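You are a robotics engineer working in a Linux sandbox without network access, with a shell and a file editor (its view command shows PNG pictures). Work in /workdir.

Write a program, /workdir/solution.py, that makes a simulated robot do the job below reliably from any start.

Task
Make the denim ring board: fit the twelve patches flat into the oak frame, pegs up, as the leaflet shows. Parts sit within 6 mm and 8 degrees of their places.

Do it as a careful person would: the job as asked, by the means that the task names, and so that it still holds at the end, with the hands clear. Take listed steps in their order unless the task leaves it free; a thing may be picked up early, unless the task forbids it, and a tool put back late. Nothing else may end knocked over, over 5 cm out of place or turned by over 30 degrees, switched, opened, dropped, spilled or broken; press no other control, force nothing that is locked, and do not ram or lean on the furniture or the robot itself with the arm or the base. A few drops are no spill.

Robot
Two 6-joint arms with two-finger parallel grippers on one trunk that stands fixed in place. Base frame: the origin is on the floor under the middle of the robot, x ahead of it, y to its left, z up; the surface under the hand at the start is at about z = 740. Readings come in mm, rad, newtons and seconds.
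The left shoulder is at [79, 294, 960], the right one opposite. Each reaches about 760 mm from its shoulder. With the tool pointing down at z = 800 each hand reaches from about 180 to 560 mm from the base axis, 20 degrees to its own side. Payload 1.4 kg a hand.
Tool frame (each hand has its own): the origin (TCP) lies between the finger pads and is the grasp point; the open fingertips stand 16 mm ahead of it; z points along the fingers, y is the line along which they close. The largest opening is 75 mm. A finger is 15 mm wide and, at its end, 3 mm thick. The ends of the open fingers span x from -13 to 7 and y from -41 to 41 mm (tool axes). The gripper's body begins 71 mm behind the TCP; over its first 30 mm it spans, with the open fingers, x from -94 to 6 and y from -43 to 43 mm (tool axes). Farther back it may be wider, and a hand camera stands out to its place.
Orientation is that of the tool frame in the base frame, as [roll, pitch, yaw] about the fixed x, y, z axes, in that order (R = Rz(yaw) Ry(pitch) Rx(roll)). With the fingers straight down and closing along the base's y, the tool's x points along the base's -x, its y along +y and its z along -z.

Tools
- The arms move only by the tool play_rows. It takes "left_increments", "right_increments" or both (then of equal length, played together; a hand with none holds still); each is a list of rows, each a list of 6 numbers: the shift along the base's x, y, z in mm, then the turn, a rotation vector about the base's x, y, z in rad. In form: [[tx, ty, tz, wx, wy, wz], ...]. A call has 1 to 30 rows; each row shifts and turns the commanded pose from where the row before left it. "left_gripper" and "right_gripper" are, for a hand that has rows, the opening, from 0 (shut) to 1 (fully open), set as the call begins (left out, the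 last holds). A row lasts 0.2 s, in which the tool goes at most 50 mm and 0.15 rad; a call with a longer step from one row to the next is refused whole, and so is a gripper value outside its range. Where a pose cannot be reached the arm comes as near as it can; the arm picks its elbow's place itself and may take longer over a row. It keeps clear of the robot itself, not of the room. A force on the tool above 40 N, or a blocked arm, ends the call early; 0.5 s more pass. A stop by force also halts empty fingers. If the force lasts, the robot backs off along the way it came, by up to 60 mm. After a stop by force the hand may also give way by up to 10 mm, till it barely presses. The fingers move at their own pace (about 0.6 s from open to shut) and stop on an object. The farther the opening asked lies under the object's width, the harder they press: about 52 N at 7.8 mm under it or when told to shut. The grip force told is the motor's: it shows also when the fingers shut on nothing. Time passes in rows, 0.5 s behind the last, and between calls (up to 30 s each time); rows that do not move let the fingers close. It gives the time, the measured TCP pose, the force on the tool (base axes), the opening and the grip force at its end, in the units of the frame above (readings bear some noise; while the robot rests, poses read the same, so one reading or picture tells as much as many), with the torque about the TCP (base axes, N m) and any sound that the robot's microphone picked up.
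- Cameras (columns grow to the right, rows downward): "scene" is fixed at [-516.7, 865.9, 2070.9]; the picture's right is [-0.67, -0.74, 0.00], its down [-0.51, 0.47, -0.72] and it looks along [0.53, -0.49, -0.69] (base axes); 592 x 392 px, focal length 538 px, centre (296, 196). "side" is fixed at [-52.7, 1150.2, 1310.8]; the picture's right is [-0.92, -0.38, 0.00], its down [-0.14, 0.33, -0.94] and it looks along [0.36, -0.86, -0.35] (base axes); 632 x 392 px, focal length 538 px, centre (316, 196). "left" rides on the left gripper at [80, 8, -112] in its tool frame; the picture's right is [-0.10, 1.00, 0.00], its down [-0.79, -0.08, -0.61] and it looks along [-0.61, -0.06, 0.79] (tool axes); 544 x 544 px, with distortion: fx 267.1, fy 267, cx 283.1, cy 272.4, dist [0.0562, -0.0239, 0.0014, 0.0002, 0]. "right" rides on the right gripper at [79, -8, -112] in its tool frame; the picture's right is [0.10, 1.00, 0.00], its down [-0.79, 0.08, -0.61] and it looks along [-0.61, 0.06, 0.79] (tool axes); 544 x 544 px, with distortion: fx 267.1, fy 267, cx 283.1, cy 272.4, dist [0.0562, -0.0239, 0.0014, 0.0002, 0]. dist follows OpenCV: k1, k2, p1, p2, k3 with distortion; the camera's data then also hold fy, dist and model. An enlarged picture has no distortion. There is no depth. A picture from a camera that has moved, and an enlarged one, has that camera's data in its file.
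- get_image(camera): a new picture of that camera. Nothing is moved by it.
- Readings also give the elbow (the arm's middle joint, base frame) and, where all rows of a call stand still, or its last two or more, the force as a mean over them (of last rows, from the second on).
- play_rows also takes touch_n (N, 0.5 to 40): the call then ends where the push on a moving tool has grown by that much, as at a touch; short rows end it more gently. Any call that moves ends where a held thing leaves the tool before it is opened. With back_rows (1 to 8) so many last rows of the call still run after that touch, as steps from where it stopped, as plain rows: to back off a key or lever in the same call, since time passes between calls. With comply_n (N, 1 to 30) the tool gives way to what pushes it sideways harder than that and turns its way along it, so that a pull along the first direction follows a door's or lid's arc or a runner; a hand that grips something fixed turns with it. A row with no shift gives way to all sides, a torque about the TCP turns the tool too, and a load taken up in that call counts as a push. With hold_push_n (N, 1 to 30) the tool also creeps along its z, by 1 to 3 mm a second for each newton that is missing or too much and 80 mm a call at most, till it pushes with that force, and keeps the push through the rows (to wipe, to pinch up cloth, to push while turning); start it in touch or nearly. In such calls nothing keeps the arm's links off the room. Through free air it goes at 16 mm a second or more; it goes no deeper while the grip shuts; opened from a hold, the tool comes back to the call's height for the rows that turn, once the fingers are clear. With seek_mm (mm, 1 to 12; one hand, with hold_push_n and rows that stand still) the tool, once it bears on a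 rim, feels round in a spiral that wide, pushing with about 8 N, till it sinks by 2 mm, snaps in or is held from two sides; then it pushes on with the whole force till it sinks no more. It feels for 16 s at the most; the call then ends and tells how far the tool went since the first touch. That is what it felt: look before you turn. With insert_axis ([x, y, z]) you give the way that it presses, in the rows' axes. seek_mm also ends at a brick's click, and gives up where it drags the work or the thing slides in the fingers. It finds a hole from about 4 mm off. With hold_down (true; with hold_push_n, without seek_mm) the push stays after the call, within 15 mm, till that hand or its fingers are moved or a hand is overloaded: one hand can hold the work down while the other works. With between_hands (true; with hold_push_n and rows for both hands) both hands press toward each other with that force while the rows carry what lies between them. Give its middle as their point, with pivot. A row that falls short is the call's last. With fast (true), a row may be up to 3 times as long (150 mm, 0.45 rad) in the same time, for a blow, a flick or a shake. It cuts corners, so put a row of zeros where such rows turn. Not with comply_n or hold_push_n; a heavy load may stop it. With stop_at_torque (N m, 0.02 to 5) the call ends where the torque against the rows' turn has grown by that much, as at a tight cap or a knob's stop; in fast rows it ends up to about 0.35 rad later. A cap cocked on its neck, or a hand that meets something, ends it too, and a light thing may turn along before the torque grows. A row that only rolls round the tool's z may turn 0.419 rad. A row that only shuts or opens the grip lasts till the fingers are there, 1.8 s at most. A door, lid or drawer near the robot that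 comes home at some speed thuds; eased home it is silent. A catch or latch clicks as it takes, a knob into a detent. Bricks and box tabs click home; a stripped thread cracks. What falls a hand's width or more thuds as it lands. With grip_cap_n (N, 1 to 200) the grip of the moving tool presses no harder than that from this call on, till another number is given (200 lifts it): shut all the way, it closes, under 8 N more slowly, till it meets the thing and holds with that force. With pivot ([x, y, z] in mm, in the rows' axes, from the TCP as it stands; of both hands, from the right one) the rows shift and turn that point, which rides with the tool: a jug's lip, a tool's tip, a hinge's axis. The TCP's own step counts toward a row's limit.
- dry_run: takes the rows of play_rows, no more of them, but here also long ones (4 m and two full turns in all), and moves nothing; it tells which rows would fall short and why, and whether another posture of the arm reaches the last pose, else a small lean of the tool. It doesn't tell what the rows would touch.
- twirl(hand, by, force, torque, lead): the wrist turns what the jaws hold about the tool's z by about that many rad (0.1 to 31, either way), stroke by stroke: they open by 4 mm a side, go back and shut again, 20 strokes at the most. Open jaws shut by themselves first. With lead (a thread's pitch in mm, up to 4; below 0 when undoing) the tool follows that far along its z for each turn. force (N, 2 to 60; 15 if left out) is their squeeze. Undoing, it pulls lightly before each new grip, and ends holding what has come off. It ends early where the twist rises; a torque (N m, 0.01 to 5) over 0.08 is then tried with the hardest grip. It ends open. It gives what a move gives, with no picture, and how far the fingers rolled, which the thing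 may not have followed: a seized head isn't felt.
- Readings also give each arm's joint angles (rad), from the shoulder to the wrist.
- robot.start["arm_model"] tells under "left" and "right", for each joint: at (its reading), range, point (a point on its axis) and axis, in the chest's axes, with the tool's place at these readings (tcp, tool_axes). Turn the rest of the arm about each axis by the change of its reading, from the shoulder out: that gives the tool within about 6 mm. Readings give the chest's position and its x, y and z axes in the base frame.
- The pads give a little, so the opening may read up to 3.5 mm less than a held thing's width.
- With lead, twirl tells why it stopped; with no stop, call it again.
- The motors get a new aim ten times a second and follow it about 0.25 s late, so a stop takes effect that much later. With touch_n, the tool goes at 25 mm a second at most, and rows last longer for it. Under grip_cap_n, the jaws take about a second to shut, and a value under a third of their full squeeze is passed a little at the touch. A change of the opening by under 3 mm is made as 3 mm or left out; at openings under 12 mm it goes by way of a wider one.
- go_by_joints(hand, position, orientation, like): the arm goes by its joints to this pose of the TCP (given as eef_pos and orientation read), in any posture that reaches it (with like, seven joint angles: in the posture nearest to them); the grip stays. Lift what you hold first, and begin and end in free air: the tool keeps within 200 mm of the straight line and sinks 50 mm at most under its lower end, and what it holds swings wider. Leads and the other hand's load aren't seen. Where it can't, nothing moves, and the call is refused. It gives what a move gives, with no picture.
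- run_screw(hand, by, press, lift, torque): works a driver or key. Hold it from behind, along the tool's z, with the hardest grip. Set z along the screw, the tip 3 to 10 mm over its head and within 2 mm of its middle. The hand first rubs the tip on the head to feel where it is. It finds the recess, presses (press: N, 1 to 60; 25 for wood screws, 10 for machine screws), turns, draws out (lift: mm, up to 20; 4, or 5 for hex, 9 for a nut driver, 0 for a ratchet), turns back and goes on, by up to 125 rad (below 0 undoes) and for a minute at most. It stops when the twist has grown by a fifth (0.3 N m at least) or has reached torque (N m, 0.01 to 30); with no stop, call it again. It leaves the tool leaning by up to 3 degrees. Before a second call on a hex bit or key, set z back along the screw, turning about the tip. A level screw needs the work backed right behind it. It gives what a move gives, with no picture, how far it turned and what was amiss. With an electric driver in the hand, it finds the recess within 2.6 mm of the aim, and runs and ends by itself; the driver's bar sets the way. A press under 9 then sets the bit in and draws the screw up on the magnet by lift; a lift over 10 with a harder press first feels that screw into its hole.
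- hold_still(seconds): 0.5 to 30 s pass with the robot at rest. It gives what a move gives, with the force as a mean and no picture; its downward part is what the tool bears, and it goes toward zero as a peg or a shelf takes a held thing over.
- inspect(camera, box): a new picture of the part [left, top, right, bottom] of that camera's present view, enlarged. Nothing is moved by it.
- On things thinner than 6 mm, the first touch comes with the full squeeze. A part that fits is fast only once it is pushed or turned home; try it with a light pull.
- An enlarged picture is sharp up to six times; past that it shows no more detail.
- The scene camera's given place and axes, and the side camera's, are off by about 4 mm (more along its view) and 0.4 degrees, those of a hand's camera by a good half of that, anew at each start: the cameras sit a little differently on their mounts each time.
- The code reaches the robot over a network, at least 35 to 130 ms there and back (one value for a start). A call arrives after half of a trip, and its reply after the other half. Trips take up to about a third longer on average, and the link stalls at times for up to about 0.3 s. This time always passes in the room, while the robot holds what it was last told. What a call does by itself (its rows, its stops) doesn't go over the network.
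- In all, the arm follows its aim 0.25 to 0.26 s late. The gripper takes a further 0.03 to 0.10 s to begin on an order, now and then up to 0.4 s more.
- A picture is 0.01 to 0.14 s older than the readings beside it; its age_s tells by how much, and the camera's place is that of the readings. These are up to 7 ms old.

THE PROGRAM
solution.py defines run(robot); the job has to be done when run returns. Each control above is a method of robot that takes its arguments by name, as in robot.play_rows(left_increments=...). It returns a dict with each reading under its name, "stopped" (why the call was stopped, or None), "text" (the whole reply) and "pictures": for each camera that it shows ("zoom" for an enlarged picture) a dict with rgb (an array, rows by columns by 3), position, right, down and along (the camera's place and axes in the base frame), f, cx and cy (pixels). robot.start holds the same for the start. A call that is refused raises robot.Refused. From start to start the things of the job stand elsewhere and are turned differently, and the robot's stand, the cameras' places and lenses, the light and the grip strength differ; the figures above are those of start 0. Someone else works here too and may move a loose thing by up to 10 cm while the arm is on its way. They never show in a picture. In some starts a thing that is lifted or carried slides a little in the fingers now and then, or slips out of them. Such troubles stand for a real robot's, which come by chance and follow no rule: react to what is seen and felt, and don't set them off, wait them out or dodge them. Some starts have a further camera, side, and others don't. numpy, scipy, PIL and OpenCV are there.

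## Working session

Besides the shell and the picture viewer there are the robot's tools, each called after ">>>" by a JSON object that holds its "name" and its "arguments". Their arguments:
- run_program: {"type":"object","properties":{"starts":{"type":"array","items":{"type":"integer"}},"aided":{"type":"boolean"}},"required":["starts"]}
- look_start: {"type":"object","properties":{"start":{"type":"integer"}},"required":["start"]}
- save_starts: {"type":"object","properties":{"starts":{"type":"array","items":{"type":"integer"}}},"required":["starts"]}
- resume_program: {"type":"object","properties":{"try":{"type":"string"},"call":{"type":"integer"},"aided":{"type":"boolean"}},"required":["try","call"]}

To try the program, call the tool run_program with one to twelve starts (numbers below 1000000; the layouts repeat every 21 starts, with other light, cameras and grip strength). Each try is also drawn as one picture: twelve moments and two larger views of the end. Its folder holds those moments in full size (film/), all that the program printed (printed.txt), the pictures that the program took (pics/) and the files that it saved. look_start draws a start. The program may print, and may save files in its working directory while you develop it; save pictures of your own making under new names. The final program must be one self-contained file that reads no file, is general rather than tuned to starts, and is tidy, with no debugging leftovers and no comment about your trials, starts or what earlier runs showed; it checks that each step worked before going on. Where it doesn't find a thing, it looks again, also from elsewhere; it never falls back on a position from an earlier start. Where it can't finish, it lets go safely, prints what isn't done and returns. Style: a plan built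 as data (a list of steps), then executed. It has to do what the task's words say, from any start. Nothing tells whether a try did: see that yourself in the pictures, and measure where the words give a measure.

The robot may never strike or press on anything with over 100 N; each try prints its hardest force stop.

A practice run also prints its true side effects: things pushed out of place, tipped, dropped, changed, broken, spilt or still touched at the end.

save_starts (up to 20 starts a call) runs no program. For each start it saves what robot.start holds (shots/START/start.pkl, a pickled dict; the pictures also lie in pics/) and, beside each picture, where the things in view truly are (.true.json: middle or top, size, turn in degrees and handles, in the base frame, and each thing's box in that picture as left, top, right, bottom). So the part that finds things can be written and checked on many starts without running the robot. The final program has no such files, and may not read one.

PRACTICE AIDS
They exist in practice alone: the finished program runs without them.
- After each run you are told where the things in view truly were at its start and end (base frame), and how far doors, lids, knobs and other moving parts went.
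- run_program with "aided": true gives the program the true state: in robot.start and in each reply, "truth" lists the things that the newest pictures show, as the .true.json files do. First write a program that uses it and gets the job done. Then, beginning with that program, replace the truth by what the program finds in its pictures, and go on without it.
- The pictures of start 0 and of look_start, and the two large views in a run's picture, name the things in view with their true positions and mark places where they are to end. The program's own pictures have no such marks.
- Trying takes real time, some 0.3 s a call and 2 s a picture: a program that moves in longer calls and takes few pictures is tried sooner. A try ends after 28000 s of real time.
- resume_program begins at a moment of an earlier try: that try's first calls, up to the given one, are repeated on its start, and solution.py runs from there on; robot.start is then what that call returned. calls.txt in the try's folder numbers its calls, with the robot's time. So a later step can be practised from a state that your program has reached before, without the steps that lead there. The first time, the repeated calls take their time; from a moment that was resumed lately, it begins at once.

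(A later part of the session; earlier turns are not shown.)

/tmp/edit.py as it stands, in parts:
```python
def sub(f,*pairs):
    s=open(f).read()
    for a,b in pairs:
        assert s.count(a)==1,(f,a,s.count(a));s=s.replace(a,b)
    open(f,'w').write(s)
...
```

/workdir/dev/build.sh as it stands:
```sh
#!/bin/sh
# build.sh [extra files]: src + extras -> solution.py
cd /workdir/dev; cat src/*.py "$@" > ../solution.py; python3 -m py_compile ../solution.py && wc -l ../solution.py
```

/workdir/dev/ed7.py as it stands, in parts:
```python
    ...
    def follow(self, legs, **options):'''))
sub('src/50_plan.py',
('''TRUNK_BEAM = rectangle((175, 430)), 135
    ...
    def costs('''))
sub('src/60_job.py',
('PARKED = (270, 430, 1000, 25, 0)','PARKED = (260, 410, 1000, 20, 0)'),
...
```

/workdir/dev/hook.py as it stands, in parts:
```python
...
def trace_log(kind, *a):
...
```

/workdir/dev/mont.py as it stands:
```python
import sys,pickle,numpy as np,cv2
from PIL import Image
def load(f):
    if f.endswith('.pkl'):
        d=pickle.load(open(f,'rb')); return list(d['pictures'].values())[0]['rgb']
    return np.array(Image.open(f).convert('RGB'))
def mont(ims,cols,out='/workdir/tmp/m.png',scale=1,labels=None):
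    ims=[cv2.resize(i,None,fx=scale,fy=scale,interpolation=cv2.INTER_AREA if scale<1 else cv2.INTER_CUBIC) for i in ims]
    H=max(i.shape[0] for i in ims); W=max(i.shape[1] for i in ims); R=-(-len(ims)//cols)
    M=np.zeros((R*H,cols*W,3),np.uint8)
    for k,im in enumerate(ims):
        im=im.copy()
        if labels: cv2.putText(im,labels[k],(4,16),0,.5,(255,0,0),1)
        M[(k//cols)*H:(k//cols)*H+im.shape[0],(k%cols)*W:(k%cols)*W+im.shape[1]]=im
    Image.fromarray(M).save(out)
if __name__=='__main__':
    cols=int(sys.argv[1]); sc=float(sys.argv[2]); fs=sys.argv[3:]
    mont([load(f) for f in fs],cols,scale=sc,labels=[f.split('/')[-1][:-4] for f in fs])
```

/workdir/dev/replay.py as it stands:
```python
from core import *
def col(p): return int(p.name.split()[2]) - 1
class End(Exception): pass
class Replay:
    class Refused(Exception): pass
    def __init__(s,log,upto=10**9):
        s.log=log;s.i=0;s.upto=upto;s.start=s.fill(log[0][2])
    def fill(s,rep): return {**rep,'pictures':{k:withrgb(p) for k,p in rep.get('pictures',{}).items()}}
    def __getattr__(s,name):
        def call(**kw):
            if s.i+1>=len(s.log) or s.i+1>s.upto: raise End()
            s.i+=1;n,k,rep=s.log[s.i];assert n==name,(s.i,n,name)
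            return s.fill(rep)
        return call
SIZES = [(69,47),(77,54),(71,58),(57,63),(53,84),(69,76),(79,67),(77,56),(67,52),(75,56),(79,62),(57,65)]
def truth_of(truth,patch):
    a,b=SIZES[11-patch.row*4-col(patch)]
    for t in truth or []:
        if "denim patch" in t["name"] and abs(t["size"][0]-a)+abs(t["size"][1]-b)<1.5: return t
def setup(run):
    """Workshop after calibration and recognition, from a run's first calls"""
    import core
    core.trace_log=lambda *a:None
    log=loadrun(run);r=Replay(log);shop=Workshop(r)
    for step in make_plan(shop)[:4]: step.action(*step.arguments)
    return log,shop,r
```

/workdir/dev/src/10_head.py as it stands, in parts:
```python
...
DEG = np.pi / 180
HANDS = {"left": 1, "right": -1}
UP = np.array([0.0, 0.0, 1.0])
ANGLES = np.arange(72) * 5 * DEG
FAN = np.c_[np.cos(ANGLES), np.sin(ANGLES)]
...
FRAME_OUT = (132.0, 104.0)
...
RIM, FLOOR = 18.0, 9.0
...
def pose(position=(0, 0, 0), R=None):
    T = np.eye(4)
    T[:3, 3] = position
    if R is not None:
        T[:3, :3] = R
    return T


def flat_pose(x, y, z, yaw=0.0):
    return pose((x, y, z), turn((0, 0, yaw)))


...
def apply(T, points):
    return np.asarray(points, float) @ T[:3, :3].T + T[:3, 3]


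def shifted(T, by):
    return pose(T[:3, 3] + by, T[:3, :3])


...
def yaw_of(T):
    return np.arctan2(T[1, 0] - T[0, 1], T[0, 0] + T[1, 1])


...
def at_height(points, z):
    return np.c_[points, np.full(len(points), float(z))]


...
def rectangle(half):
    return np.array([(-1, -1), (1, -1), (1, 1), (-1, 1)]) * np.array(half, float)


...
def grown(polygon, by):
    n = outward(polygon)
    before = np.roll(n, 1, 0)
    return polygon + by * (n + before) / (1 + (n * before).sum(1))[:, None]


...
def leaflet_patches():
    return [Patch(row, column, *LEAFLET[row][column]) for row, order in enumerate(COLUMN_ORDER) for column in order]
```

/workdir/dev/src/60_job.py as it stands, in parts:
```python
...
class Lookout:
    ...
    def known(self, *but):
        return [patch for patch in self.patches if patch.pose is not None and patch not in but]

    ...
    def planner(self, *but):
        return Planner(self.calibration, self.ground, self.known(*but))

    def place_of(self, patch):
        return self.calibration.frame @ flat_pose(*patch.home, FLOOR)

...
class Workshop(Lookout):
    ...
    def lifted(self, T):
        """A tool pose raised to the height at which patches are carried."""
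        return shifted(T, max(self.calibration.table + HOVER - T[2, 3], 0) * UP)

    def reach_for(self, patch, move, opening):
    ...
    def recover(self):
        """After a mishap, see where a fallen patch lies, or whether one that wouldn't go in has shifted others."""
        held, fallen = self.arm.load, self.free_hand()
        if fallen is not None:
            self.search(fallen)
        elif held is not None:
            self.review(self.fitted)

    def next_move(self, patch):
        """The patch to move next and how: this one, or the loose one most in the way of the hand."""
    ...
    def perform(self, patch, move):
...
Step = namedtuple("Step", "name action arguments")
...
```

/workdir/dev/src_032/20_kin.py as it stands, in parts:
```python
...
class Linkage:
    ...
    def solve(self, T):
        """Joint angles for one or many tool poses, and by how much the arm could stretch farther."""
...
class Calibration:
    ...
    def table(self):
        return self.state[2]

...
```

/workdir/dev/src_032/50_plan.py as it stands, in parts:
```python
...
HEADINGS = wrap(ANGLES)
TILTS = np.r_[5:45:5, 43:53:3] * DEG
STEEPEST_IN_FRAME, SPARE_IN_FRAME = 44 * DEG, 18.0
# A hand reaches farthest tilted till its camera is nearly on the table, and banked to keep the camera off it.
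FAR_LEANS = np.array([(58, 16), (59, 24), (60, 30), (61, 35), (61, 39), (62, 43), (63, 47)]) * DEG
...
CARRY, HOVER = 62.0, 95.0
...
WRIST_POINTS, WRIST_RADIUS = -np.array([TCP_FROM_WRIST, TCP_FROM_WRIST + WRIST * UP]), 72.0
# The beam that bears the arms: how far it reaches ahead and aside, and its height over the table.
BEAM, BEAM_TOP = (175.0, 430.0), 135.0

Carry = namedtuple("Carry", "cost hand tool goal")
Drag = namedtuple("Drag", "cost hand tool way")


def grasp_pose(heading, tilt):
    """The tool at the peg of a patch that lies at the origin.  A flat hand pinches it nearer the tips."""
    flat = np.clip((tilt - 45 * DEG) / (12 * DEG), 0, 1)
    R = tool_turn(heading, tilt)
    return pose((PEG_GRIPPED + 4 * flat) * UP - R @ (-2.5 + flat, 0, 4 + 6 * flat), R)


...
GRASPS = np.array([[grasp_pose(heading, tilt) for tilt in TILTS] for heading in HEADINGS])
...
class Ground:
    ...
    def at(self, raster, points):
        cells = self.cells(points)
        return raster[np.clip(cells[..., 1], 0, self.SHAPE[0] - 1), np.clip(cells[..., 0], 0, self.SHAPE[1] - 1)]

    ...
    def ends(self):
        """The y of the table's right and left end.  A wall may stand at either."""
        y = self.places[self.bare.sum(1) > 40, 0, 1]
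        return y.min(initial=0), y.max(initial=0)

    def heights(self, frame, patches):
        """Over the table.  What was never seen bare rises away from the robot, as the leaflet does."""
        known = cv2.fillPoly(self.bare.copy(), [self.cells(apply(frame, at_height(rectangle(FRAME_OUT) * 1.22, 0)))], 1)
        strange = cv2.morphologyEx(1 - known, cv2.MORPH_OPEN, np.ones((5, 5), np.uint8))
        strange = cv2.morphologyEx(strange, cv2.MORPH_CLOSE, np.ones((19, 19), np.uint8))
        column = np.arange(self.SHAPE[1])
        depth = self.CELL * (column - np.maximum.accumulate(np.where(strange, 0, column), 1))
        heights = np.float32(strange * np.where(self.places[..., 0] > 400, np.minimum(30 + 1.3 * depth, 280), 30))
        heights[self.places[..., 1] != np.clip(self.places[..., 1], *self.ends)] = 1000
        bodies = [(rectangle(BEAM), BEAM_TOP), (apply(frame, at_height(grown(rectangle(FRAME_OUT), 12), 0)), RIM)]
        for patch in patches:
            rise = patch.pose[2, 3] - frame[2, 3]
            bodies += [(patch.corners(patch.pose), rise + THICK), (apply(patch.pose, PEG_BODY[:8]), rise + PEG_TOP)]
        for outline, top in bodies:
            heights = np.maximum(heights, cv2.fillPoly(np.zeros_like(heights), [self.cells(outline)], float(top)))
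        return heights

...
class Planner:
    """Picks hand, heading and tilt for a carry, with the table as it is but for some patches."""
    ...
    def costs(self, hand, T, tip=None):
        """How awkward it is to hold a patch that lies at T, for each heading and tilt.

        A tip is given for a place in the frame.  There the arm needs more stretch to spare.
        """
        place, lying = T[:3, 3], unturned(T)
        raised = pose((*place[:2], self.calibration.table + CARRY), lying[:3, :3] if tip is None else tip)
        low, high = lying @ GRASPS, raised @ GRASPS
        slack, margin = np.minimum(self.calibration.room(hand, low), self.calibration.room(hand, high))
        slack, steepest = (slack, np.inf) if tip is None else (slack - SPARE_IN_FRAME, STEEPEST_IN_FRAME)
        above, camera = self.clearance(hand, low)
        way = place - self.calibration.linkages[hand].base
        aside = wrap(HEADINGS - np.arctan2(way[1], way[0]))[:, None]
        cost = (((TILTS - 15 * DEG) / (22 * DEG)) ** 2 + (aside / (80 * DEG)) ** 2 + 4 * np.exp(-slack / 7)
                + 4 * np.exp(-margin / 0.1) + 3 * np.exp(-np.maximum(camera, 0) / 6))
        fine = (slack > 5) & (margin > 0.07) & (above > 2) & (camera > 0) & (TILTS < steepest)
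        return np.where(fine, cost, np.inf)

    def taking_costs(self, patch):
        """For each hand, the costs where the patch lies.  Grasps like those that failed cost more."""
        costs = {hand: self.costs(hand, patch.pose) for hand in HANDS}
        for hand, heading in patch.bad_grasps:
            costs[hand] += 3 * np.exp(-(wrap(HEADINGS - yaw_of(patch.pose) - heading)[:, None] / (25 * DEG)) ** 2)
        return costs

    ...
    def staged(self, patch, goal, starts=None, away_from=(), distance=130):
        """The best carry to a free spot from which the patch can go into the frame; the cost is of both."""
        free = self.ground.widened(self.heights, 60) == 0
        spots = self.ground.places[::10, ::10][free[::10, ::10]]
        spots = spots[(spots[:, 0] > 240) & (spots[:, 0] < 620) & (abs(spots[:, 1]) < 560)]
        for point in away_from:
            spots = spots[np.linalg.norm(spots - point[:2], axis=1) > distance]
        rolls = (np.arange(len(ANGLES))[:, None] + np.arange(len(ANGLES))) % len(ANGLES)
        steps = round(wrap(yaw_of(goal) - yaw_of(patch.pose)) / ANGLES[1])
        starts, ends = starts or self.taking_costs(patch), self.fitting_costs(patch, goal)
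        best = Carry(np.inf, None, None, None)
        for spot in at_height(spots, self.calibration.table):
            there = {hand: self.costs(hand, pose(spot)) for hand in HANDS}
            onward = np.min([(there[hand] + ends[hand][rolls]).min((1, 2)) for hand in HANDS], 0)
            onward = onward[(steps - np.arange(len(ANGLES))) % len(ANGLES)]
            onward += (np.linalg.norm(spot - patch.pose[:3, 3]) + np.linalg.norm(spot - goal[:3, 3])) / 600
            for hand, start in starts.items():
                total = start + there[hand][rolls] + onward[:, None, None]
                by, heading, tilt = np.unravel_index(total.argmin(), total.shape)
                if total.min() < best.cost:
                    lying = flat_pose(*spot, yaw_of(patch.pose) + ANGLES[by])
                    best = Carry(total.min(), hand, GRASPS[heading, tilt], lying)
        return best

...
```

```bash
cd /workdir/dev; cat > t65.py <<'E'
import core
from replay import *
import sys
log,shop,r=setup(sys.argv[1])
core.TILTS=np.r_[-35:45:5,43:53:3]*DEG
core.GRASPS=np.array([[grasp_pose(h,t) for t in core.TILTS] for h in HEADINGS])
for beam,top in (((175.,430.),135.),((168.,428.),128.)):
  core.BEAM,core.BEAM_TOP=beam,top
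  pl=Planner(shop.calibration,shop.ground,[])
  ys=range(480,-41,-40)
  print('    ',' '.join('%14d'%y for y in ys))
  for x in range(150,260,10):
    row=[]
    for y in ys:
        C={h:pl.costs(h,pose((x,y,740))) for h in HANDS};h=min(C,key=lambda h:C[h].min());c=C[h];i,j=np.unravel_index(c.argmin(),c.shape)
        row.append('%4.1f%s%4d %3d|'%(c.min(),h[0],round(HEADINGS[i]/DEG),round(core.TILTS[j]/DEG)) if c.min()<99 else '            .|')
    print('%4d'%x,' '.join(row))
l=shop.calibration.linkages['left']
for x in(180,200,220,240):
  for t in(-20,-10,0):
    for z in(0,62):
      q,s=l.solve(shifted(grasp_pose(0,t*DEG),(x,300,740+z)));print(x,t,z,q/DEG,s)
E
python3 t65.py 032_start220
```

```text
                480            440            400            360            320            280            240            200            160            120             80             40              0            -40
 150  1.3l 135   0|             .|             .|             .|             .|             .|             .|             .|             .|             .|             .|             .|             .|             .|
 160  1.1l 125   0|             .|             .|             .|             .|             .|             .|             .|             .|             .|             .|             .|             .|             .|
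 170  0.8l 120   5|             .|             .|             .|             .|             .|             .|             .|             .|             .|             .|             .|             .|             .|
 180  0.5l 110  10|  1.4l  50  -5|             .|             .|             .|             .|             .|             .|             .|             .|             .|             .|             .|             .|
 190  0.5l 105  10|  1.4l  45  -5|             .|             .|             .|             .|             .|             .|             .|             .|             .|             .|             .|             .|
 200  0.4l 100  15|  1.4l  45  -5|  1.6l   5  -5|  1.5l   5  -5|  1.4l   5  -5|  1.4l  -5  -5|  1.5l  -5  -5|  1.6l  -5  -5|  1.7l  -5  -5|  1.8l  -5  -5|  1.9l  -5  -5|  2.0l  -5  -5|  2.0r   5  -5|  2.0r   5  -5|
 210  0.3l  10  15|  0.9l -10   0|  1.4l  30  -5|  1.4l  20  -5|  1.4l  10  -5|  1.4l -10  -5|  1.4l -20  -5|  1.5l -25  -5|  1.5l -25  -5|  1.5l -35 -10|  1.6l -35 -10|  1.6l -35 -10|  1.6r  35 -10|  1.6r  35 -10|
 220  0.2l  10  15|  0.5l -10  10|  1.4l  30  -5|  1.4l  20  -5|  1.4l   5  -5|  1.4l  -5  -5|  1.4l -20  -5|  1.4l -30  -5|  1.4l -40  -5|  1.5l -40  -5|  1.5l -40  -5|  1.5l -40  -5|  1.5r  40  -5|  1.5r  40  -5|
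 230  0.2l  10  15|  0.3l  -5  15|  0.8l -30   5|  1.4l  20  -5|  1.4l   5  -5|  1.4l  -5  -5|  1.4l -20  -5|  1.4l -30  -5|  1.4l -65 -10|  1.4l -65 -10|  1.3l -65 -10|  1.3l -65 -10|  1.3r  65 -10|  1.3r  65 -10|
 240  0.2l  80  15|  0.3l  -5  15|  0.5l  85  10|  0.7l  85  10|  1.0l  85  10|  1.0l -85  10|  0.5r  90  30|  0.2r  90  20|  0.1r  90  15|  0.1r  90  15|  0.1r  90  15|  0.1r  90  15|  0.1r  90  15|  0.1l -90  15|
 250  0.2l  75  15|  0.2l  75  15|  0.3l  75  15|  0.5l  75  15|  0.7l  75  15|  0.6l -70  15|  0.4l -70  15|  0.1r  70  20|  0.0r  70  15|  0.0r  70  15|  0.0r  70  15|  0.0r  70  15|  0.0r  70  15|  0.0l -70  15|
                480            440            400            360            320            280            240            200            160            120             80             40              0            -40
 150  0.8l 125   5|             .|             .|             .|             .|             .|             .|             .|             .|             .|             .|             .|             .|             .|
 160  0.8l 120   5|             .|             .|             .|             .|             .|             .|             .|             .|             .|             .|             .|             .|             .|
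 170  0.5l 110  10|  1.0l  50  -5|             .|             .|             .|             .|             .|             .|             .|             .|             .|             .|             .|             .|
 180  0.4l 105  10|  1.0l  50  -5|             .|             .|             .|             .|             .|             .|             .|             .|             .|             .|             .|             .|
 190  0.3l 100  15|  1.0l  45  -5|  1.2l   0  -5|  1.1l   0  -5|  1.0l   0  -5|  1.0l   0  -5|  1.1l   0  -5|  1.2l   0  -5|  1.4l   0  -5|  1.5l   0  -5|  1.6l   0  -5|  1.7l   0  -5|  1.7r   0  -5|  1.6r   0  -5|
 200  0.3l  95  15|  0.7l -10   5|  1.0l  25  -5|  1.0l  25  -5|  1.0l  10  -5|  1.0l -10  -5|  1.0l -25  -5|  1.0l -25  -5|  1.1l -25  -5|  1.1l -25  -5|  1.2l -25  -5|  1.2l -25  -5|  1.3r  25  -5|  1.2r  25  -5|
 210  0.2l  90  15|  0.6l -10   5|  1.0l  35  -5|  1.0l  20  -5|  1.0l  10  -5|  1.0l -10  -5|  1.0l -20  -5|  1.0l -35  -5|  1.0l -35  -5|  1.1l -35  -5|  1.1l -35  -5|  1.1l -35  -5|  1.2r  35  -5|  1.1r  35  -5|
 220  0.2l  85  15|  0.3l  -5  15|  0.8l -30   5|  1.0l  20  -5|  1.0l   5  -5|  1.0l  -5  -5|  1.0l -20  -5|  1.0l -30  -5|  1.0l -40  -5|  1.0l -50  -5|  1.0l -55  -5|  1.0l -55  -5|  1.0r  55  -5|  1.0r  55  -5|
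 230  0.2l  10  15|  0.3l  -5  15|  0.6l  80   5|  0.8l  80   5|  1.0l   5  -5|  0.8l -70   5|  0.6l -70   5|  0.5l -70   5|  0.4l -70   5|  0.2r  70   5|  0.2r  70   5|  0.2r  70   5|  0.2r  70   5|  0.2l -70   5|
 240  0.2l  80  15|  0.3l  75  10|  0.4l  75  10|  0.6l  75  10|  0.8l  75  10|  0.6l -70  15|  0.4l -70  15|  0.1r  75  20|  0.0r  70  15|  0.0r  70  15|  0.0r  70  15|  0.0r  70  15|  0.0r  70  15|  0.0l -70  15|
 250  0.2l  75  15|  0.2l  70  10|  0.3l  70  10|  0.5l  70  10|  0.7l  70  10|  0.5l -65  15|  0.4l -65  15|  0.1r  70  20|  0.0r  70  15|  0.0r  65  15|  0.0r  65  15|  0.0r  65  15|  0.0r  65  15|  0.0l -65  15|
180 -20 0 [ -0.    22.4  142.46  35.14  90.    -0.  ] 292.5774451564077
180 -20 62 [ -0.     9.01 138.84  52.15  90.    -0.  ] 278.03546172440133
180 -10 0 [ -0.    11.96 151.16  26.88  90.    -0.  ] 328.45537933145715
180 -10 62 [ -0.    -2.46 145.74  46.72  90.    -0.  ] 305.97554921206427
180 0 0 [ -0.     0.98 159.89  19.14  90.    -0.  ] 365.5131968639165
180 0 62 [ -0.   -14.85 152.6   42.25  90.    -0.  ] 334.5279999559888
200 -20 0 [ -0.    25.1  137.5   37.41  90.    -0.  ] 272.67626540861437
200 -20 62 [ -0.    12.74 134.09  53.17  90.    -0.  ] 259.2577219401564
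200 -10 0 [ -0.    15.16 146.45  28.39  90.    -0.  ] 308.895617732991
200 -10 62 [ -0.     1.9  141.41  46.69  90.    -0.  ] 288.3365141767269
200 0 0 [ -0.     5.   155.46  19.54  90.    -0.  ] 346.60421336992476
200 0 62 [ -0.    -9.62 148.78  40.84  90.    -0.  ] 318.56012036010543
220 -20 0 [ -0.    27.81 132.41  39.77  90.    -0.  ] 252.76012338402438
220 -20 62 [ -0.    16.37 129.17  54.46  90.    -0.  ] 240.30819718567056
220 -10 0 [ -0.    18.26 141.64  30.1   90.    -0.  ] 289.2591357199977
220 -10 62 [ -0.     6.02 136.9   47.08  90.    -0.  ] 270.3359230738186
220 0 0 [ -0.     8.71 150.92  20.37  90.    -0.  ] 327.4702883548248
220 0 62 [ -0.    -4.81 144.75  40.06  90.    -0.  ] 301.9146926676177
240 -20 0 [ -0.    30.57 127.19  42.24  90.    -0.  ] 232.83217276510305
240 -20 62 [ -0.    19.92 124.08  56.    90.    -0.  ] 221.21998079976095
240 -10 0 [ -0.    21.3  136.71  31.99  90.    -0.  ] 269.5642500113506
240 -10 62 [ -0.     9.96 132.23  47.81  90.    -0.  ] 252.04765203011095
240 0 0 [ -0.    12.19 146.27  21.54  90.    -0.  ] 308.1734519577091
240 0 62 [ -0.    -0.31 140.51  39.8   90.    -0.  ] 284.73778373836547
```

```bash
cd /workdir/dev; cat >> t64.py <<'E'
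print('near column')
for r in sorted(rows,key=lambda r:r[3]):
    if r[3]<75 and r[1]>14 and r[2]>4: print(r[0],np.round(r[1:4]),np.round(r[4]),np.round(r[5:7]),r[7])
E
python3 t64.py | sed -n '/near column/,$p'; python3 -c "
from core import *
print([round(np.linalg.norm(p.outline,axis=1).max()) for p in leaflet_patches()])"
```

```text
near column
body [57. 34. 39.] [243. 284. 833.] [-6. 23.] 8.0
body [26. 12. 40.] [202. 267. 772.] [7. 3.] 6.0
body [25. 36. 48.] [206. 349. 833.] [-1. 22.] 8.0
body [28. 20. 62.] [204. 399. 832.] [13. 29.] 24.0
ok [58. 47. 68.] [241. 340. 833.] [-6. 17.] 
ok [42. 12. 69.] [248. 178. 832.] [-22.  33.] 
ok [67. 13. 69.] [235. 260. 772.] [0. 2.] 
ok [45. 55. 72.] [246. 320. 833.] [32. 13.] 
ok [18. 43. 72.] [182. 294. 773.] [-11. -22.] 
ok [56. 16. 72.] [239. 305. 772.] [17.  1.] 
body [29. 22. 72.] [186. 452. 832.] [30. 29.] 13.0
ok [25. 86. 74.] [209. 310. 834.] [-23.  -4.] 
ok [32.  8. 75.] [227. 286. 772.] [-29.   5.] 
ok [36. 85. 75.] [221. 285. 834.] [-24.  -4.] 
[44, 45, 45, 50, 50, 50, 49, 49, 42, 43, 46, 44]
```

```bash
cd /workdir/dev; python3 - <<'E'
from edit import sub
sub('src/50_plan.py',
("""TILTS = np.r_[5:45:5, 43:53:3] * DEG
STEEPEST_IN_FRAME, SPARE_IN_FRAME = 44 * DEG, 18.0
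""","""TILTS = np.r_[-20:45:5, 43:53:3] * DEG
TILTS_IN_FRAME, SPARE_IN_FRAME = (TILTS > 0) & (TILTS < 44 * DEG), 18.0
"""),
("""# The beam that bears the arms: how far it reaches ahead and aside, and its height over the table.
BEAM, BEAM_TOP = (175.0, 430.0), 135.0
""","""# The beam that bears the arms: how far it reaches ahead and aside, and its height over the table.
BEAM, BEAM_TOP = (175.0, 430.0), 135.0
ARM_POSTS = [55 * FAN + (60, side * 300) for side in HANDS.values()]
# A patch is lifted no nearer to the robot than this, to pass the beam.
NEAREST = BEAM[0] + 60
"""),
("""        bodies = [(rectangle(BEAM), BEAM_TOP), (apply(frame, at_height(grown(rectangle(FRAME_OUT), 12), 0)), RIM)]
""","""        bodies = [(rectangle(BEAM), BEAM_TOP), (apply(frame, at_height(grown(rectangle(FRAME_OUT), 12), 0)), RIM)]
        bodies += [(post, 1000) for post in ARM_POSTS]
"""),
("""        slack, steepest = (slack, np.inf) if tip is None else (slack - SPARE_IN_FRAME, STEEPEST_IN_FRAME)
""","""        slack, tilts = (slack, True) if tip is None else (slack - SPARE_IN_FRAME, TILTS_IN_FRAME)
"""),
("(camera > 0) & (TILTS < steepest)","(camera > 0) & tilts"),
("spots[(spots[:, 0] > 240) &","spots[(spots[:, 0] > NEAREST + 5) &"))
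sub('src/60_job.py',
('''        """A tool pose raised to the height at which patches are carried."""
        return shifted(T, max(self.calibration.table + HOVER - T[2, 3], 0) * UP)
''','''        """A tool pose raised to the height at which patches are carried."""
        return shifted(T, np.maximum((NEAREST - T[0, 3], 0, self.calibration.table + HOVER - T[2, 3]), 0))
'''))
E
cat > t65.py <<'E'
import core
from replay import *
import sys
log,shop,r=setup(sys.argv[1])
pl=Planner(shop.calibration,shop.ground,[])
ys=range(480,-41,-40)
print('    ',' '.join('%14d'%y for y in ys))
for x in range(180,270,10):
    row=[]
    for y in ys:
        C={h:pl.costs(h,pose((x,y,740))) for h in HANDS};h=min(C,key=lambda h:C[h].min());c=C[h];i,j=np.unravel_index(c.argmin(),c.shape)
        row.append('%4.1f%s%4d %3d|'%(c.min(),h[0],round(HEADINGS[i]/DEG),round(core.TILTS[j]/DEG)) if c.min()<99 else '            .|')
    print('%4d'%x,' '.join(row))
E
python3 t65.py 032_start220; ls -d /workdir/runs/*/log.pk | sed 's/.*runs\///;s/\/log.pk//' | tail -45 | tr '\n' ' '; grep -l "100" t4*.py t5*.py
```

```text
                480            440            400            360            320            280            240            200            160            120             80             40              0            -40
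 180  0.5l 110  10|  1.4l  50  -5|             .|             .|             .|             .|             .|             .|             .|             .|             .|             .|             .|             .|
 190  0.5l 105  10|  1.4l  45  -5|             .|             .|             .|             .|             .|             .|             .|             .|             .|             .|             .|             .|
 200  0.4l 100  15|  1.4l  45  -5|  1.6l   5  -5|  1.5l   5 -10|  2.0l   0 -15|  2.6l   0 -20|  2.0l  -5 -15|  1.6l  -5  -5|  1.7l  -5  -5|  1.8l  -5  -5|  1.9l  -5  -5|  2.0l  -5  -5|  2.0r   5  -5|  2.0r   5  -5|
 210  0.3l  10  15|  0.9l -10   0|  1.4l  30  -5|  1.5l  20 -10|  1.5l -10 -10|  1.6l -30 -10|  1.5l -20 -10|  1.5l -25  -5|  1.5l -25  -5|  1.5l -35 -10|  1.6l -35 -10|  1.6l -35 -10|  1.6r  35 -10|  1.6r  35 -10|
 220  0.2l  10  15|  0.5l -10  10|  1.4l  30  -5|  1.4l  20  -5|  1.5l   5 -10|  1.5l -25  -5|  1.4l -20  -5|  1.4l -30  -5|  1.4l -40  -5|  1.5l -40  -5|  1.5l -40  -5|  1.5l -40  -5|  1.5r  40  -5|  1.5r  40  -5|
 230  0.2l  10  15|  0.3l  -5  15|  0.8l -30   5|  1.4l  20  -5|  1.4l   5  -5|  1.4l  -5  -5|  1.4l -20  -5|  1.4l -30  -5|  1.4l -65 -10|  1.4l -65 -10|  1.3l -65 -10|  1.3l -65 -10|  1.3r  65 -10|  1.3r  65 -10|
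 240  0.2l  80  15|  0.3l  -5  15|  0.5l  85  10|  0.7l  85  10|  1.0l  85  10|  1.0l -85  10|  0.5r  90  30|  0.2r  90  20|  0.1r  90  15|  0.1r  90  15|  0.1r  90  15|  0.1r  90  15|  0.1r  90  15|  0.1l -90  15|
 250  0.2l  75  15|  0.2l  75  15|  0.3l  75  15|  0.5l  75  15|  0.7l  75  15|  0.6l -70  15|  0.4l -70  15|  0.1r  70  20|  0.0r  70  15|  0.0r  70  15|  0.0r  70  15|  0.0r  70  15|  0.0r  70  15|  0.0l -70  15|
 260  0.2l  10  15|  0.2l  70  10|  0.3l  70  10|  0.5l  70  10|  0.7l  70  10|  0.5l -65  15|  0.4l -65  15|  0.1r  70  20|  0.0r  65  15|  0.0r  65  15|  0.0r  65  15|  0.0r  65  15|  0.0r  65  15|  0.0l -65  15|
025_start0 025_start11 025_start13 025_start14 025_start4 025_start5 025_start6 025_start8 026_start13 026_start14 026_start5 027_start12 027_start16 027_start18 028_start15 028_start16 028_start17 028_start19 028_start2 028_start7 029_start105 029_start106 029_start108 029_start109 029_start111 029_start112 029_start113 029_start114 029_start115 029_start116 029_start119 029_start122 032_start112 032_start114 032_start201 032_start203 032_start207 032_start208 032_start212 032_start213 032_start214 032_start215 032_start217 032_start220 034_start1016 t40.py
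t52.py
```

```bash
cd /workdir/dev; cat > t66.py <<'E'
from replay import *
import sys,time
rng=np.random.default_rng(1)
tot=bad=0
for run in sys.argv[1:]:
    try: log,shop,r=setup(run)
    except Exception as e: print(run,'ERR',repr(e));continue
    for k,patch in enumerate(shop.patches):
        T0=patch.pose;H=shop.planner(patch).heights
        for _ in range(6):
            T=shifted(T0,rng.uniform(40,100)*np.r_[FAN[rng.integers(72)],0])
            P=apply(T,at_height(np.r_[grown(patch.outline,8),(grown(patch.outline,8)+np.roll(grown(patch.outline,8),1,0))/2,[[0,0]]],0))
            h=shop.ground.at(H,P)
            if (h[P[:,0]>180]>0).any(): continue
            patch.pose=T;tot+=1
            pl=shop.planner(patch)
            if min(c.min() for c in pl.taking_costs(patch).values())<np.inf: continue
            try: m,mv=shop.next_move(patch)
            except Trouble as t:
                bad+=1;d=min(np.linalg.norm(T[:2,3]-(60,s*300)) for s in(1,-1))
                print(run,k,T0[:2,3].round(),'->',T[:2,3].round(),'r %.0f'%d,'end',shop.ground.ends[0],t,flush=True)
        patch.pose=shop.place_of(patch);patch.fitted=True
print(tot,bad)
E
(python3 t66.py 032_start112 032_start114 032_start201 032_start203 032_start207 032_start208 > /tmp/a.txt &
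python3 t66.py 032_start212 032_start213 032_start214 032_start215 032_start217 032_start220 > /tmp/b.txt; wait); cat /tmp/a.txt /tmp/b.txt
```

```text
032_start112 5 [800. 187.] -> [837. 267.] r 778 end -736.0 no hand reaches it
032_start114 9 [ 257. -217.] -> [ 192. -200.] r 166 end -632.0 no hand reaches it
032_start208 1 [ 765. -294.] -> [ 835. -343.] r 776 end -628.0 no hand reaches it
353 3
032_start212 1 [ 795. -238.] -> [ 862. -250.] r 803 end -528.0 no hand reaches it
032_start212 1 [ 795. -238.] -> [ 841. -193.] r 788 end -528.0 no hand reaches it
032_start215 0 [241. 328.] -> [179. 333.] r 124 end -532.0 no hand reaches it
032_start215 0 [241. 328.] -> [161. 291.] r 101 end -532.0 no hand reaches it
032_start215 5 [759. 387.] -> [832. 360.] r 774 end -532.0 no hand reaches it
032_start215 5 [759. 387.] -> [823. 376.] r 767 end -532.0 no hand reaches it
032_start215 5 [759. 387.] -> [834. 450.] r 788 end -532.0 no hand reaches it
032_start215 8 [258. 218.] -> [190. 276.] r 132 end -532.0 no hand reaches it
032_start217 5 [798. 187.] -> [888. 163.] r 839 end -732.0 no hand reaches it
032_start220 7 [ 279. -374.] -> [ 190. -406.] r 168 end -584.0 no hand reaches it
032_start220 8 [256. 379.] -> [183. 360.] r 137 end -584.0 no hand reaches it
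032_start220 8 [256. 379.] -> [165. 371.] r 127 end -584.0 no hand reaches it
346 12
```

```bash
cd /workdir/dev; cat > exp_near.py <<'E'


# ======== dev experiment: lay patches close to the beam first, to practise taking them from there
_make_plan = make_plan
def make_plan(shop):
    dice = np.random.default_rng(int(abs(TAP.start["pictures"]["scene"]["position"][0] * 100)))
    def lay_near(patch):
        for attempt in range(30):
            planner = shop.planner(patch)
            spot = np.array([dice.uniform(200, 232), np.sign(patch.pose[1, 3]) * dice.uniform(20, 420), shop.calibration.table])
            if any(np.linalg.norm(o.pose[:3, 3] - spot) < 125 for o in shop.known(patch)): continue
            rolls = (np.arange(72)[:, None] + np.arange(72)) % 72
            best = Carry(np.inf, None, None, None)
            for hand, start in planner.taking_costs(patch).items():
                total = start + planner.costs(hand, pose(spot))[rolls]
                by, h, t = np.unravel_index(total.argmin(), total.shape)
                if total.min() < best.cost: best = Carry(total.min(), hand, GRASPS[h, t], flat_pose(*spot, yaw_of(patch.pose) + ANGLES[by]))
            if best.cost < 9:
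                trace_log("carry", patch, best); trace_log("LAY NEAR")
                try: shop.perform(patch, best)
                except Mishap as m: trace_log("trouble", patch, "lay: " + str(m)); shop.recover()
                return
    plan = []
    for step in _make_plan(shop)[:14]:
        if step.name.startswith("fit"): plan.append(Step("lay", lay_near, step.arguments))
        plan.append(step)
    return plan
E
./build.sh hook.py exp_near.py; cat score.py t53.py
```

```text
1920 ../solution.py
from replay import *
import sys,collections
for run in sys.argv[1:]:
    run=run.rstrip('/').split('/')[-1]
    log=pickle.load(open('/workdir/runs/'+run+'/log.pk','rb'));P=sorted(leaflet_patches(),key=lambda p:(p.row,p.column))
    L=[l.split() for l in open(f'/workdir/runs/{run}/trace.txt')]
    cnt=collections.Counter(l[1] for l in L);print(run,dict(cnt))
    fr=[x for n,k,r in log for x in r.get("truth") or [] if x["name"]=="oak frame"]
    if not fr: continue
    F=flat_pose(*fr[0]['centre'],fr[0]['yaw']*DEG);s=''
    for p in P:
        t=[t for t in (truth_of(r.get('truth'),p) for n,k,r in log) if t][-1]
        q=apply(inverse(F),t['centre'])[:2]-p.home-(p.outline.min(0)+p.outline.max(0))/2
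        s+='(%.0f,%.0f)'%tuple(q)+('!' if np.linalg.norm(q)>5.5 or t['tilt']>2 or t['centre'][2]>768 else '')+' '
    print('  ',s)
import pickle,sys,re
for r in sys.argv[1:]:
    L=pickle.load(open(r+'/log.pk','rb'));F=0;ev=[]
    for i,(n,k,rep) in enumerate(L):
        for l in rep.get('text','').split('\n'):
            if re.search('leant|hardest|thud|sound|heard|knock',l) and l not in [e[1] for e in ev]: ev.append((i,l))
        for h in('left','right'):
            if h+'_contact_force' in rep: F=max(F,(round(sum(x*x for x in rep[h+'_contact_force'])**.5),i)) if F else (0,0)
    print(r[-12:],F,ev)
```

>>> {"name": "run_program", "arguments": {"starts": [1016,1008,1013,1018], "aided": true}}

```text
start 1016: the program ran to its end; ended at 759 s after 622 calls; force stops 0; side effects: none; picture: runs/035_start1016/film.png
truly, at the start (base frame, mm): dark denim patch middle [638.0, -449.0, 758.0], turned -93.0 degrees; pale denim patch middle [658.0, 198.0, 758.0], turned -90.0 degrees; grey denim patch middle [648.0, -274.0, 758.0], turned 133.0 degrees; cream denim patch middle [403.0, 200.0, 758.0], turned -126.0 degrees; grey denim patch middle [689.0, 359.0, 758.0], turned -28.0 degrees; cream denim patch middle [512.0, -246.0, 758.0], turned -95.0 degrees; dark denim patch middle [525.0, 306.0, 758.0], turned -60.0 degrees; pale denim patch middle [313.0, -48.0, 758.0], turned 30.0 degrees; pale denim patch middle [435.0, -376.0, 758.0], turned 0.0 degrees; dark denim patch middle [494.0, 474.0, 758.0], turned -81.0 degrees; cream denim patch middle [363.0, -271.0, 758.0], turned 38.0 degrees; grey denim patch middle [296.0, 357.0, 758.0], turned -32.0 degrees; oak frame middle [510.0, -20.0, 749.0], turned -90.0 degrees
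truly, at the end (base frame, mm): dark denim patch middle [638.0, -449.0, 758.0], turned -93.0 degrees; pale denim patch middle [658.0, 198.0, 758.0], turned -90.0 degrees; grey denim patch middle [648.0, -274.0, 758.0], turned 133.0 degrees; cream denim patch middle [403.0, 200.0, 758.0], turned -126.0 degrees; grey denim patch middle [510.0, 69.0, 767.0], turned -90.0 degrees; cream denim patch middle [510.0, 24.0, 767.0], turned -90.0 degrees; dark denim patch middle [512.0, -38.0, 767.0], turned -89.0 degrees; pale denim patch middle [510.0, -98.0, 767.0], turned -89.0 degrees; pale denim patch middle [573.0, 63.0, 767.0], turned -90.0 degrees; dark denim patch middle [572.0, 8.0, 767.0], turned -90.0 degrees; cream denim patch middle [568.0, -58.0, 767.0], turned -90.0 degrees; grey denim patch middle [567.0, -108.0, 767.0], turned -90.0 degrees; red square mop pad middle [480.0, 595.0, 753.0], turned -100.0 degrees; teal square mop pad middle [477.0, 670.0, 753.0], turned -82.0 degrees; red square mop pad middle [555.0, 592.0, 753.0], turned -76.0 degrees
All twelve patches lie flat at their places.
calls 622 cpu 46

start 1008: the program ran to its end; ended at 760 s after 619 calls; force stops 0; side effects: none; picture: runs/035_start1008/film.png
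truly, at the start (base frame, mm): dark denim patch middle [501.0, -233.0, 758.0], turned 42.0 degrees; pale denim patch middle [621.0, 365.0, 758.0], turned -27.0 degrees; grey denim patch middle [477.0, -405.0, 758.0], turned -71.0 degrees; cream denim patch middle [314.0, -36.0, 758.0], turned -130.0 degrees; grey denim patch middle [527.0, 392.0, 758.0], turned 173.0 degrees; cream denim patch middle [350.0, -409.0, 758.0], turned 163.0 degrees; dark denim patch middle [511.0, 182.0, 758.0], turned -94.0 degrees; pale denim patch middle [293.0, -271.0, 758.0], turned -133.0 degrees; pale denim patch middle [774.0, -365.0, 758.0], turned 80.0 degrees; dark denim patch middle [362.0, 217.0, 758.0], turned -145.0 degrees; cream denim patch middle [699.0, -207.0, 758.0], turned -173.0 degrees; grey denim patch middle [369.0, 345.0, 758.0], turned 141.0 degrees; oak frame middle [510.0, -20.0, 749.0], turned -90.0 degrees
truly, at the end (base frame, mm): dark denim patch middle [501.0, -233.0, 758.0], turned 42.0 degrees; pale denim patch middle [621.0, 365.0, 758.0], turned -27.0 degrees; grey denim patch middle [477.0, -405.0, 758.0], turned -71.0 degrees; cream denim patch middle [314.0, -36.0, 758.0], turned -130.0 degrees; grey denim patch middle [511.0, 69.0, 767.0], turned -90.0 degrees; cream denim patch middle [511.0, 24.0, 767.0], turned -90.0 degrees; dark denim patch middle [512.0, -39.0, 767.0], turned -89.0 degrees; pale denim patch middle [510.0, -99.0, 767.0], turned -89.0 degrees; pale denim patch middle [573.0, 62.0, 767.0], turned -90.0 degrees; dark denim patch middle [572.0, 5.0, 767.0], turned -90.0 degrees; cream denim patch middle [568.0, -59.0, 767.0], turned -90.0 degrees; grey denim patch middle [567.0, -109.0, 767.0], turned -90.0 degrees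; red square mop pad middle [480.0, 595.0, 753.0], turned -100.0 degrees; teal square mop pad middle [477.0, 670.0, 753.0], turned -82.0 degrees; red square mop pad middle [555.0, 592.0, 753.0], turned -76.0 degrees
All twelve patches lie flat at their places.
calls 619 cpu 50

start 1013: the program ran to its end; ended at 751 s after 599 calls; force stops 0; side effects: none; picture: runs/035_start1013/film.png
truly, at the start (base frame, mm): dark denim patch middle [611.0, -386.0, 758.0], turned -168.0 degrees; pale denim patch middle [634.0, 307.0, 758.0], turned -88.0 degrees; grey denim patch middle [534.0, -131.0, 758.0], turned -136.0 degrees; cream denim patch middle [260.0, 218.0, 758.0], turned -98.0 degrees; grey denim patch middle [758.0, 387.0, 758.0], turned 95.0 degrees; cream denim patch middle [333.0, -317.0, 758.0], turned 24.0 degrees; dark denim patch middle [501.0, 320.0, 758.0], turned -11.0 degrees; pale denim patch middle [373.0, -177.0, 758.0], turned 174.0 degrees; pale denim patch middle [443.0, -317.0, 758.0], turned -7.0 degrees; dark denim patch middle [478.0, 456.0, 758.0], turned -50.0 degrees; cream denim patch middle [641.0, -167.0, 758.0], turned -87.0 degrees; grey denim patch middle [241.0, 318.0, 758.0], turned 16.0 degrees; oak frame middle [510.0, 80.0, 749.0], turned -90.0 degrees
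truly, at the end (base frame, mm): dark denim patch middle [611.0, -386.0, 758.0], turned -168.0 degrees; pale denim patch middle [634.0, 307.0, 758.0], turned -88.0 degrees; grey denim patch middle [534.0, -131.0, 758.0], turned -136.0 degrees; cream denim patch middle [260.0, 218.0, 758.0], turned -98.0 degrees; grey denim patch middle [510.0, 169.0, 767.0], turned -90.0 degrees; cream denim patch middle [510.0, 122.0, 767.0], turned -90.0 degrees; dark denim patch middle [512.0, 61.0, 767.0], turned -90.0 degrees; pale denim patch middle [510.0, 1.0, 767.0], turned -90.0 degrees; pale denim patch middle [573.0, 163.0, 767.0], turned -90.0 degrees; dark denim patch middle [572.0, 106.0, 767.0], turned -90.0 degrees; cream denim patch middle [568.0, 43.0, 767.0], turned -90.0 degrees; grey denim patch middle [567.0, -8.0, 767.0], turned -90.0 degrees
544 TAKEN [ 201.34 -392.44]
All twelve patches lie flat at their places.
calls 599 cpu 48

start 1018: the program ran to its end; ended at 799 s after 608 calls; force stops 0; side effects: none; picture: runs/035_start1018/film.png
truly, at the start (base frame, mm): dark denim patch middle [308.0, -75.0, 758.0], turned 128.0 degrees; pale denim patch middle [667.0, 45.0, 758.0], turned 71.0 degrees; grey denim patch middle [651.0, -337.0, 758.0], turned -97.0 degrees; cream denim patch middle [261.0, 377.0, 758.0], turned -14.0 degrees; grey denim patch middle [593.0, 347.0, 758.0], turned -129.0 degrees; cream denim patch middle [286.0, -377.0, 758.0], turned 164.0 degrees; dark denim patch middle [308.0, 38.0, 758.0], turned 73.0 degrees; pale denim patch middle [406.0, -265.0, 758.0], turned -84.0 degrees; pale denim patch middle [535.0, -417.0, 758.0], turned 130.0 degrees; dark denim patch middle [454.0, 419.0,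 758.0], turned -65.0 degrees; cream denim patch middle [542.0, -191.0, 758.0], turned 106.0 degrees; grey denim patch middle [730.0, 402.0, 758.0], turned -95.0 degrees; oak frame middle [510.0, 30.0, 749.0], turned -90.0 degrees
truly, at the end (base frame, mm): dark denim patch middle [308.0, -75.0, 758.0], turned 128.0 degrees; pale denim patch middle [667.0, 45.0, 758.0], turned 71.0 degrees; grey denim patch middle [651.0, -337.0, 758.0], turned -97.0 degrees; cream denim patch middle [261.0, 377.0, 758.0], turned -14.0 degrees; grey denim patch middle [511.0, 119.0, 767.0], turned -90.0 degrees; cream denim patch middle [510.0, 73.0, 767.0], turned -90.0 degrees; dark denim patch middle [512.0, 12.0, 767.0], turned -90.0 degrees; pale denim patch middle [511.0, -48.0, 767.0], turned -90.0 degrees; pale denim patch middle [573.0, 113.0, 767.0], turned -90.0 degrees; dark denim patch middle [572.0, 57.0, 767.0], turned -90.0 degrees; cream denim patch middle [568.0, -5.0, 767.0], turned -90.0 degrees; grey denim patch middle [567.0, -58.0, 767.0], turned -90.0 degrees; red square mop pad middle [480.0, 645.0, 753.0], turned -100.0 degrees; red square mop pad middle [555.0, 642.0, 753.0], turned -76.0 degrees; teal square mop pad middle [477.0, 720.0, 753.0], turned -82.0 degrees
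167 found #3 [226.9 -149.0 739.9 -120.3 0.0] TRUE[235.0 -152.0 740.0 -120.0 0.0]
All twelve patches lie flat at their places.
calls 608 cpu 46
```

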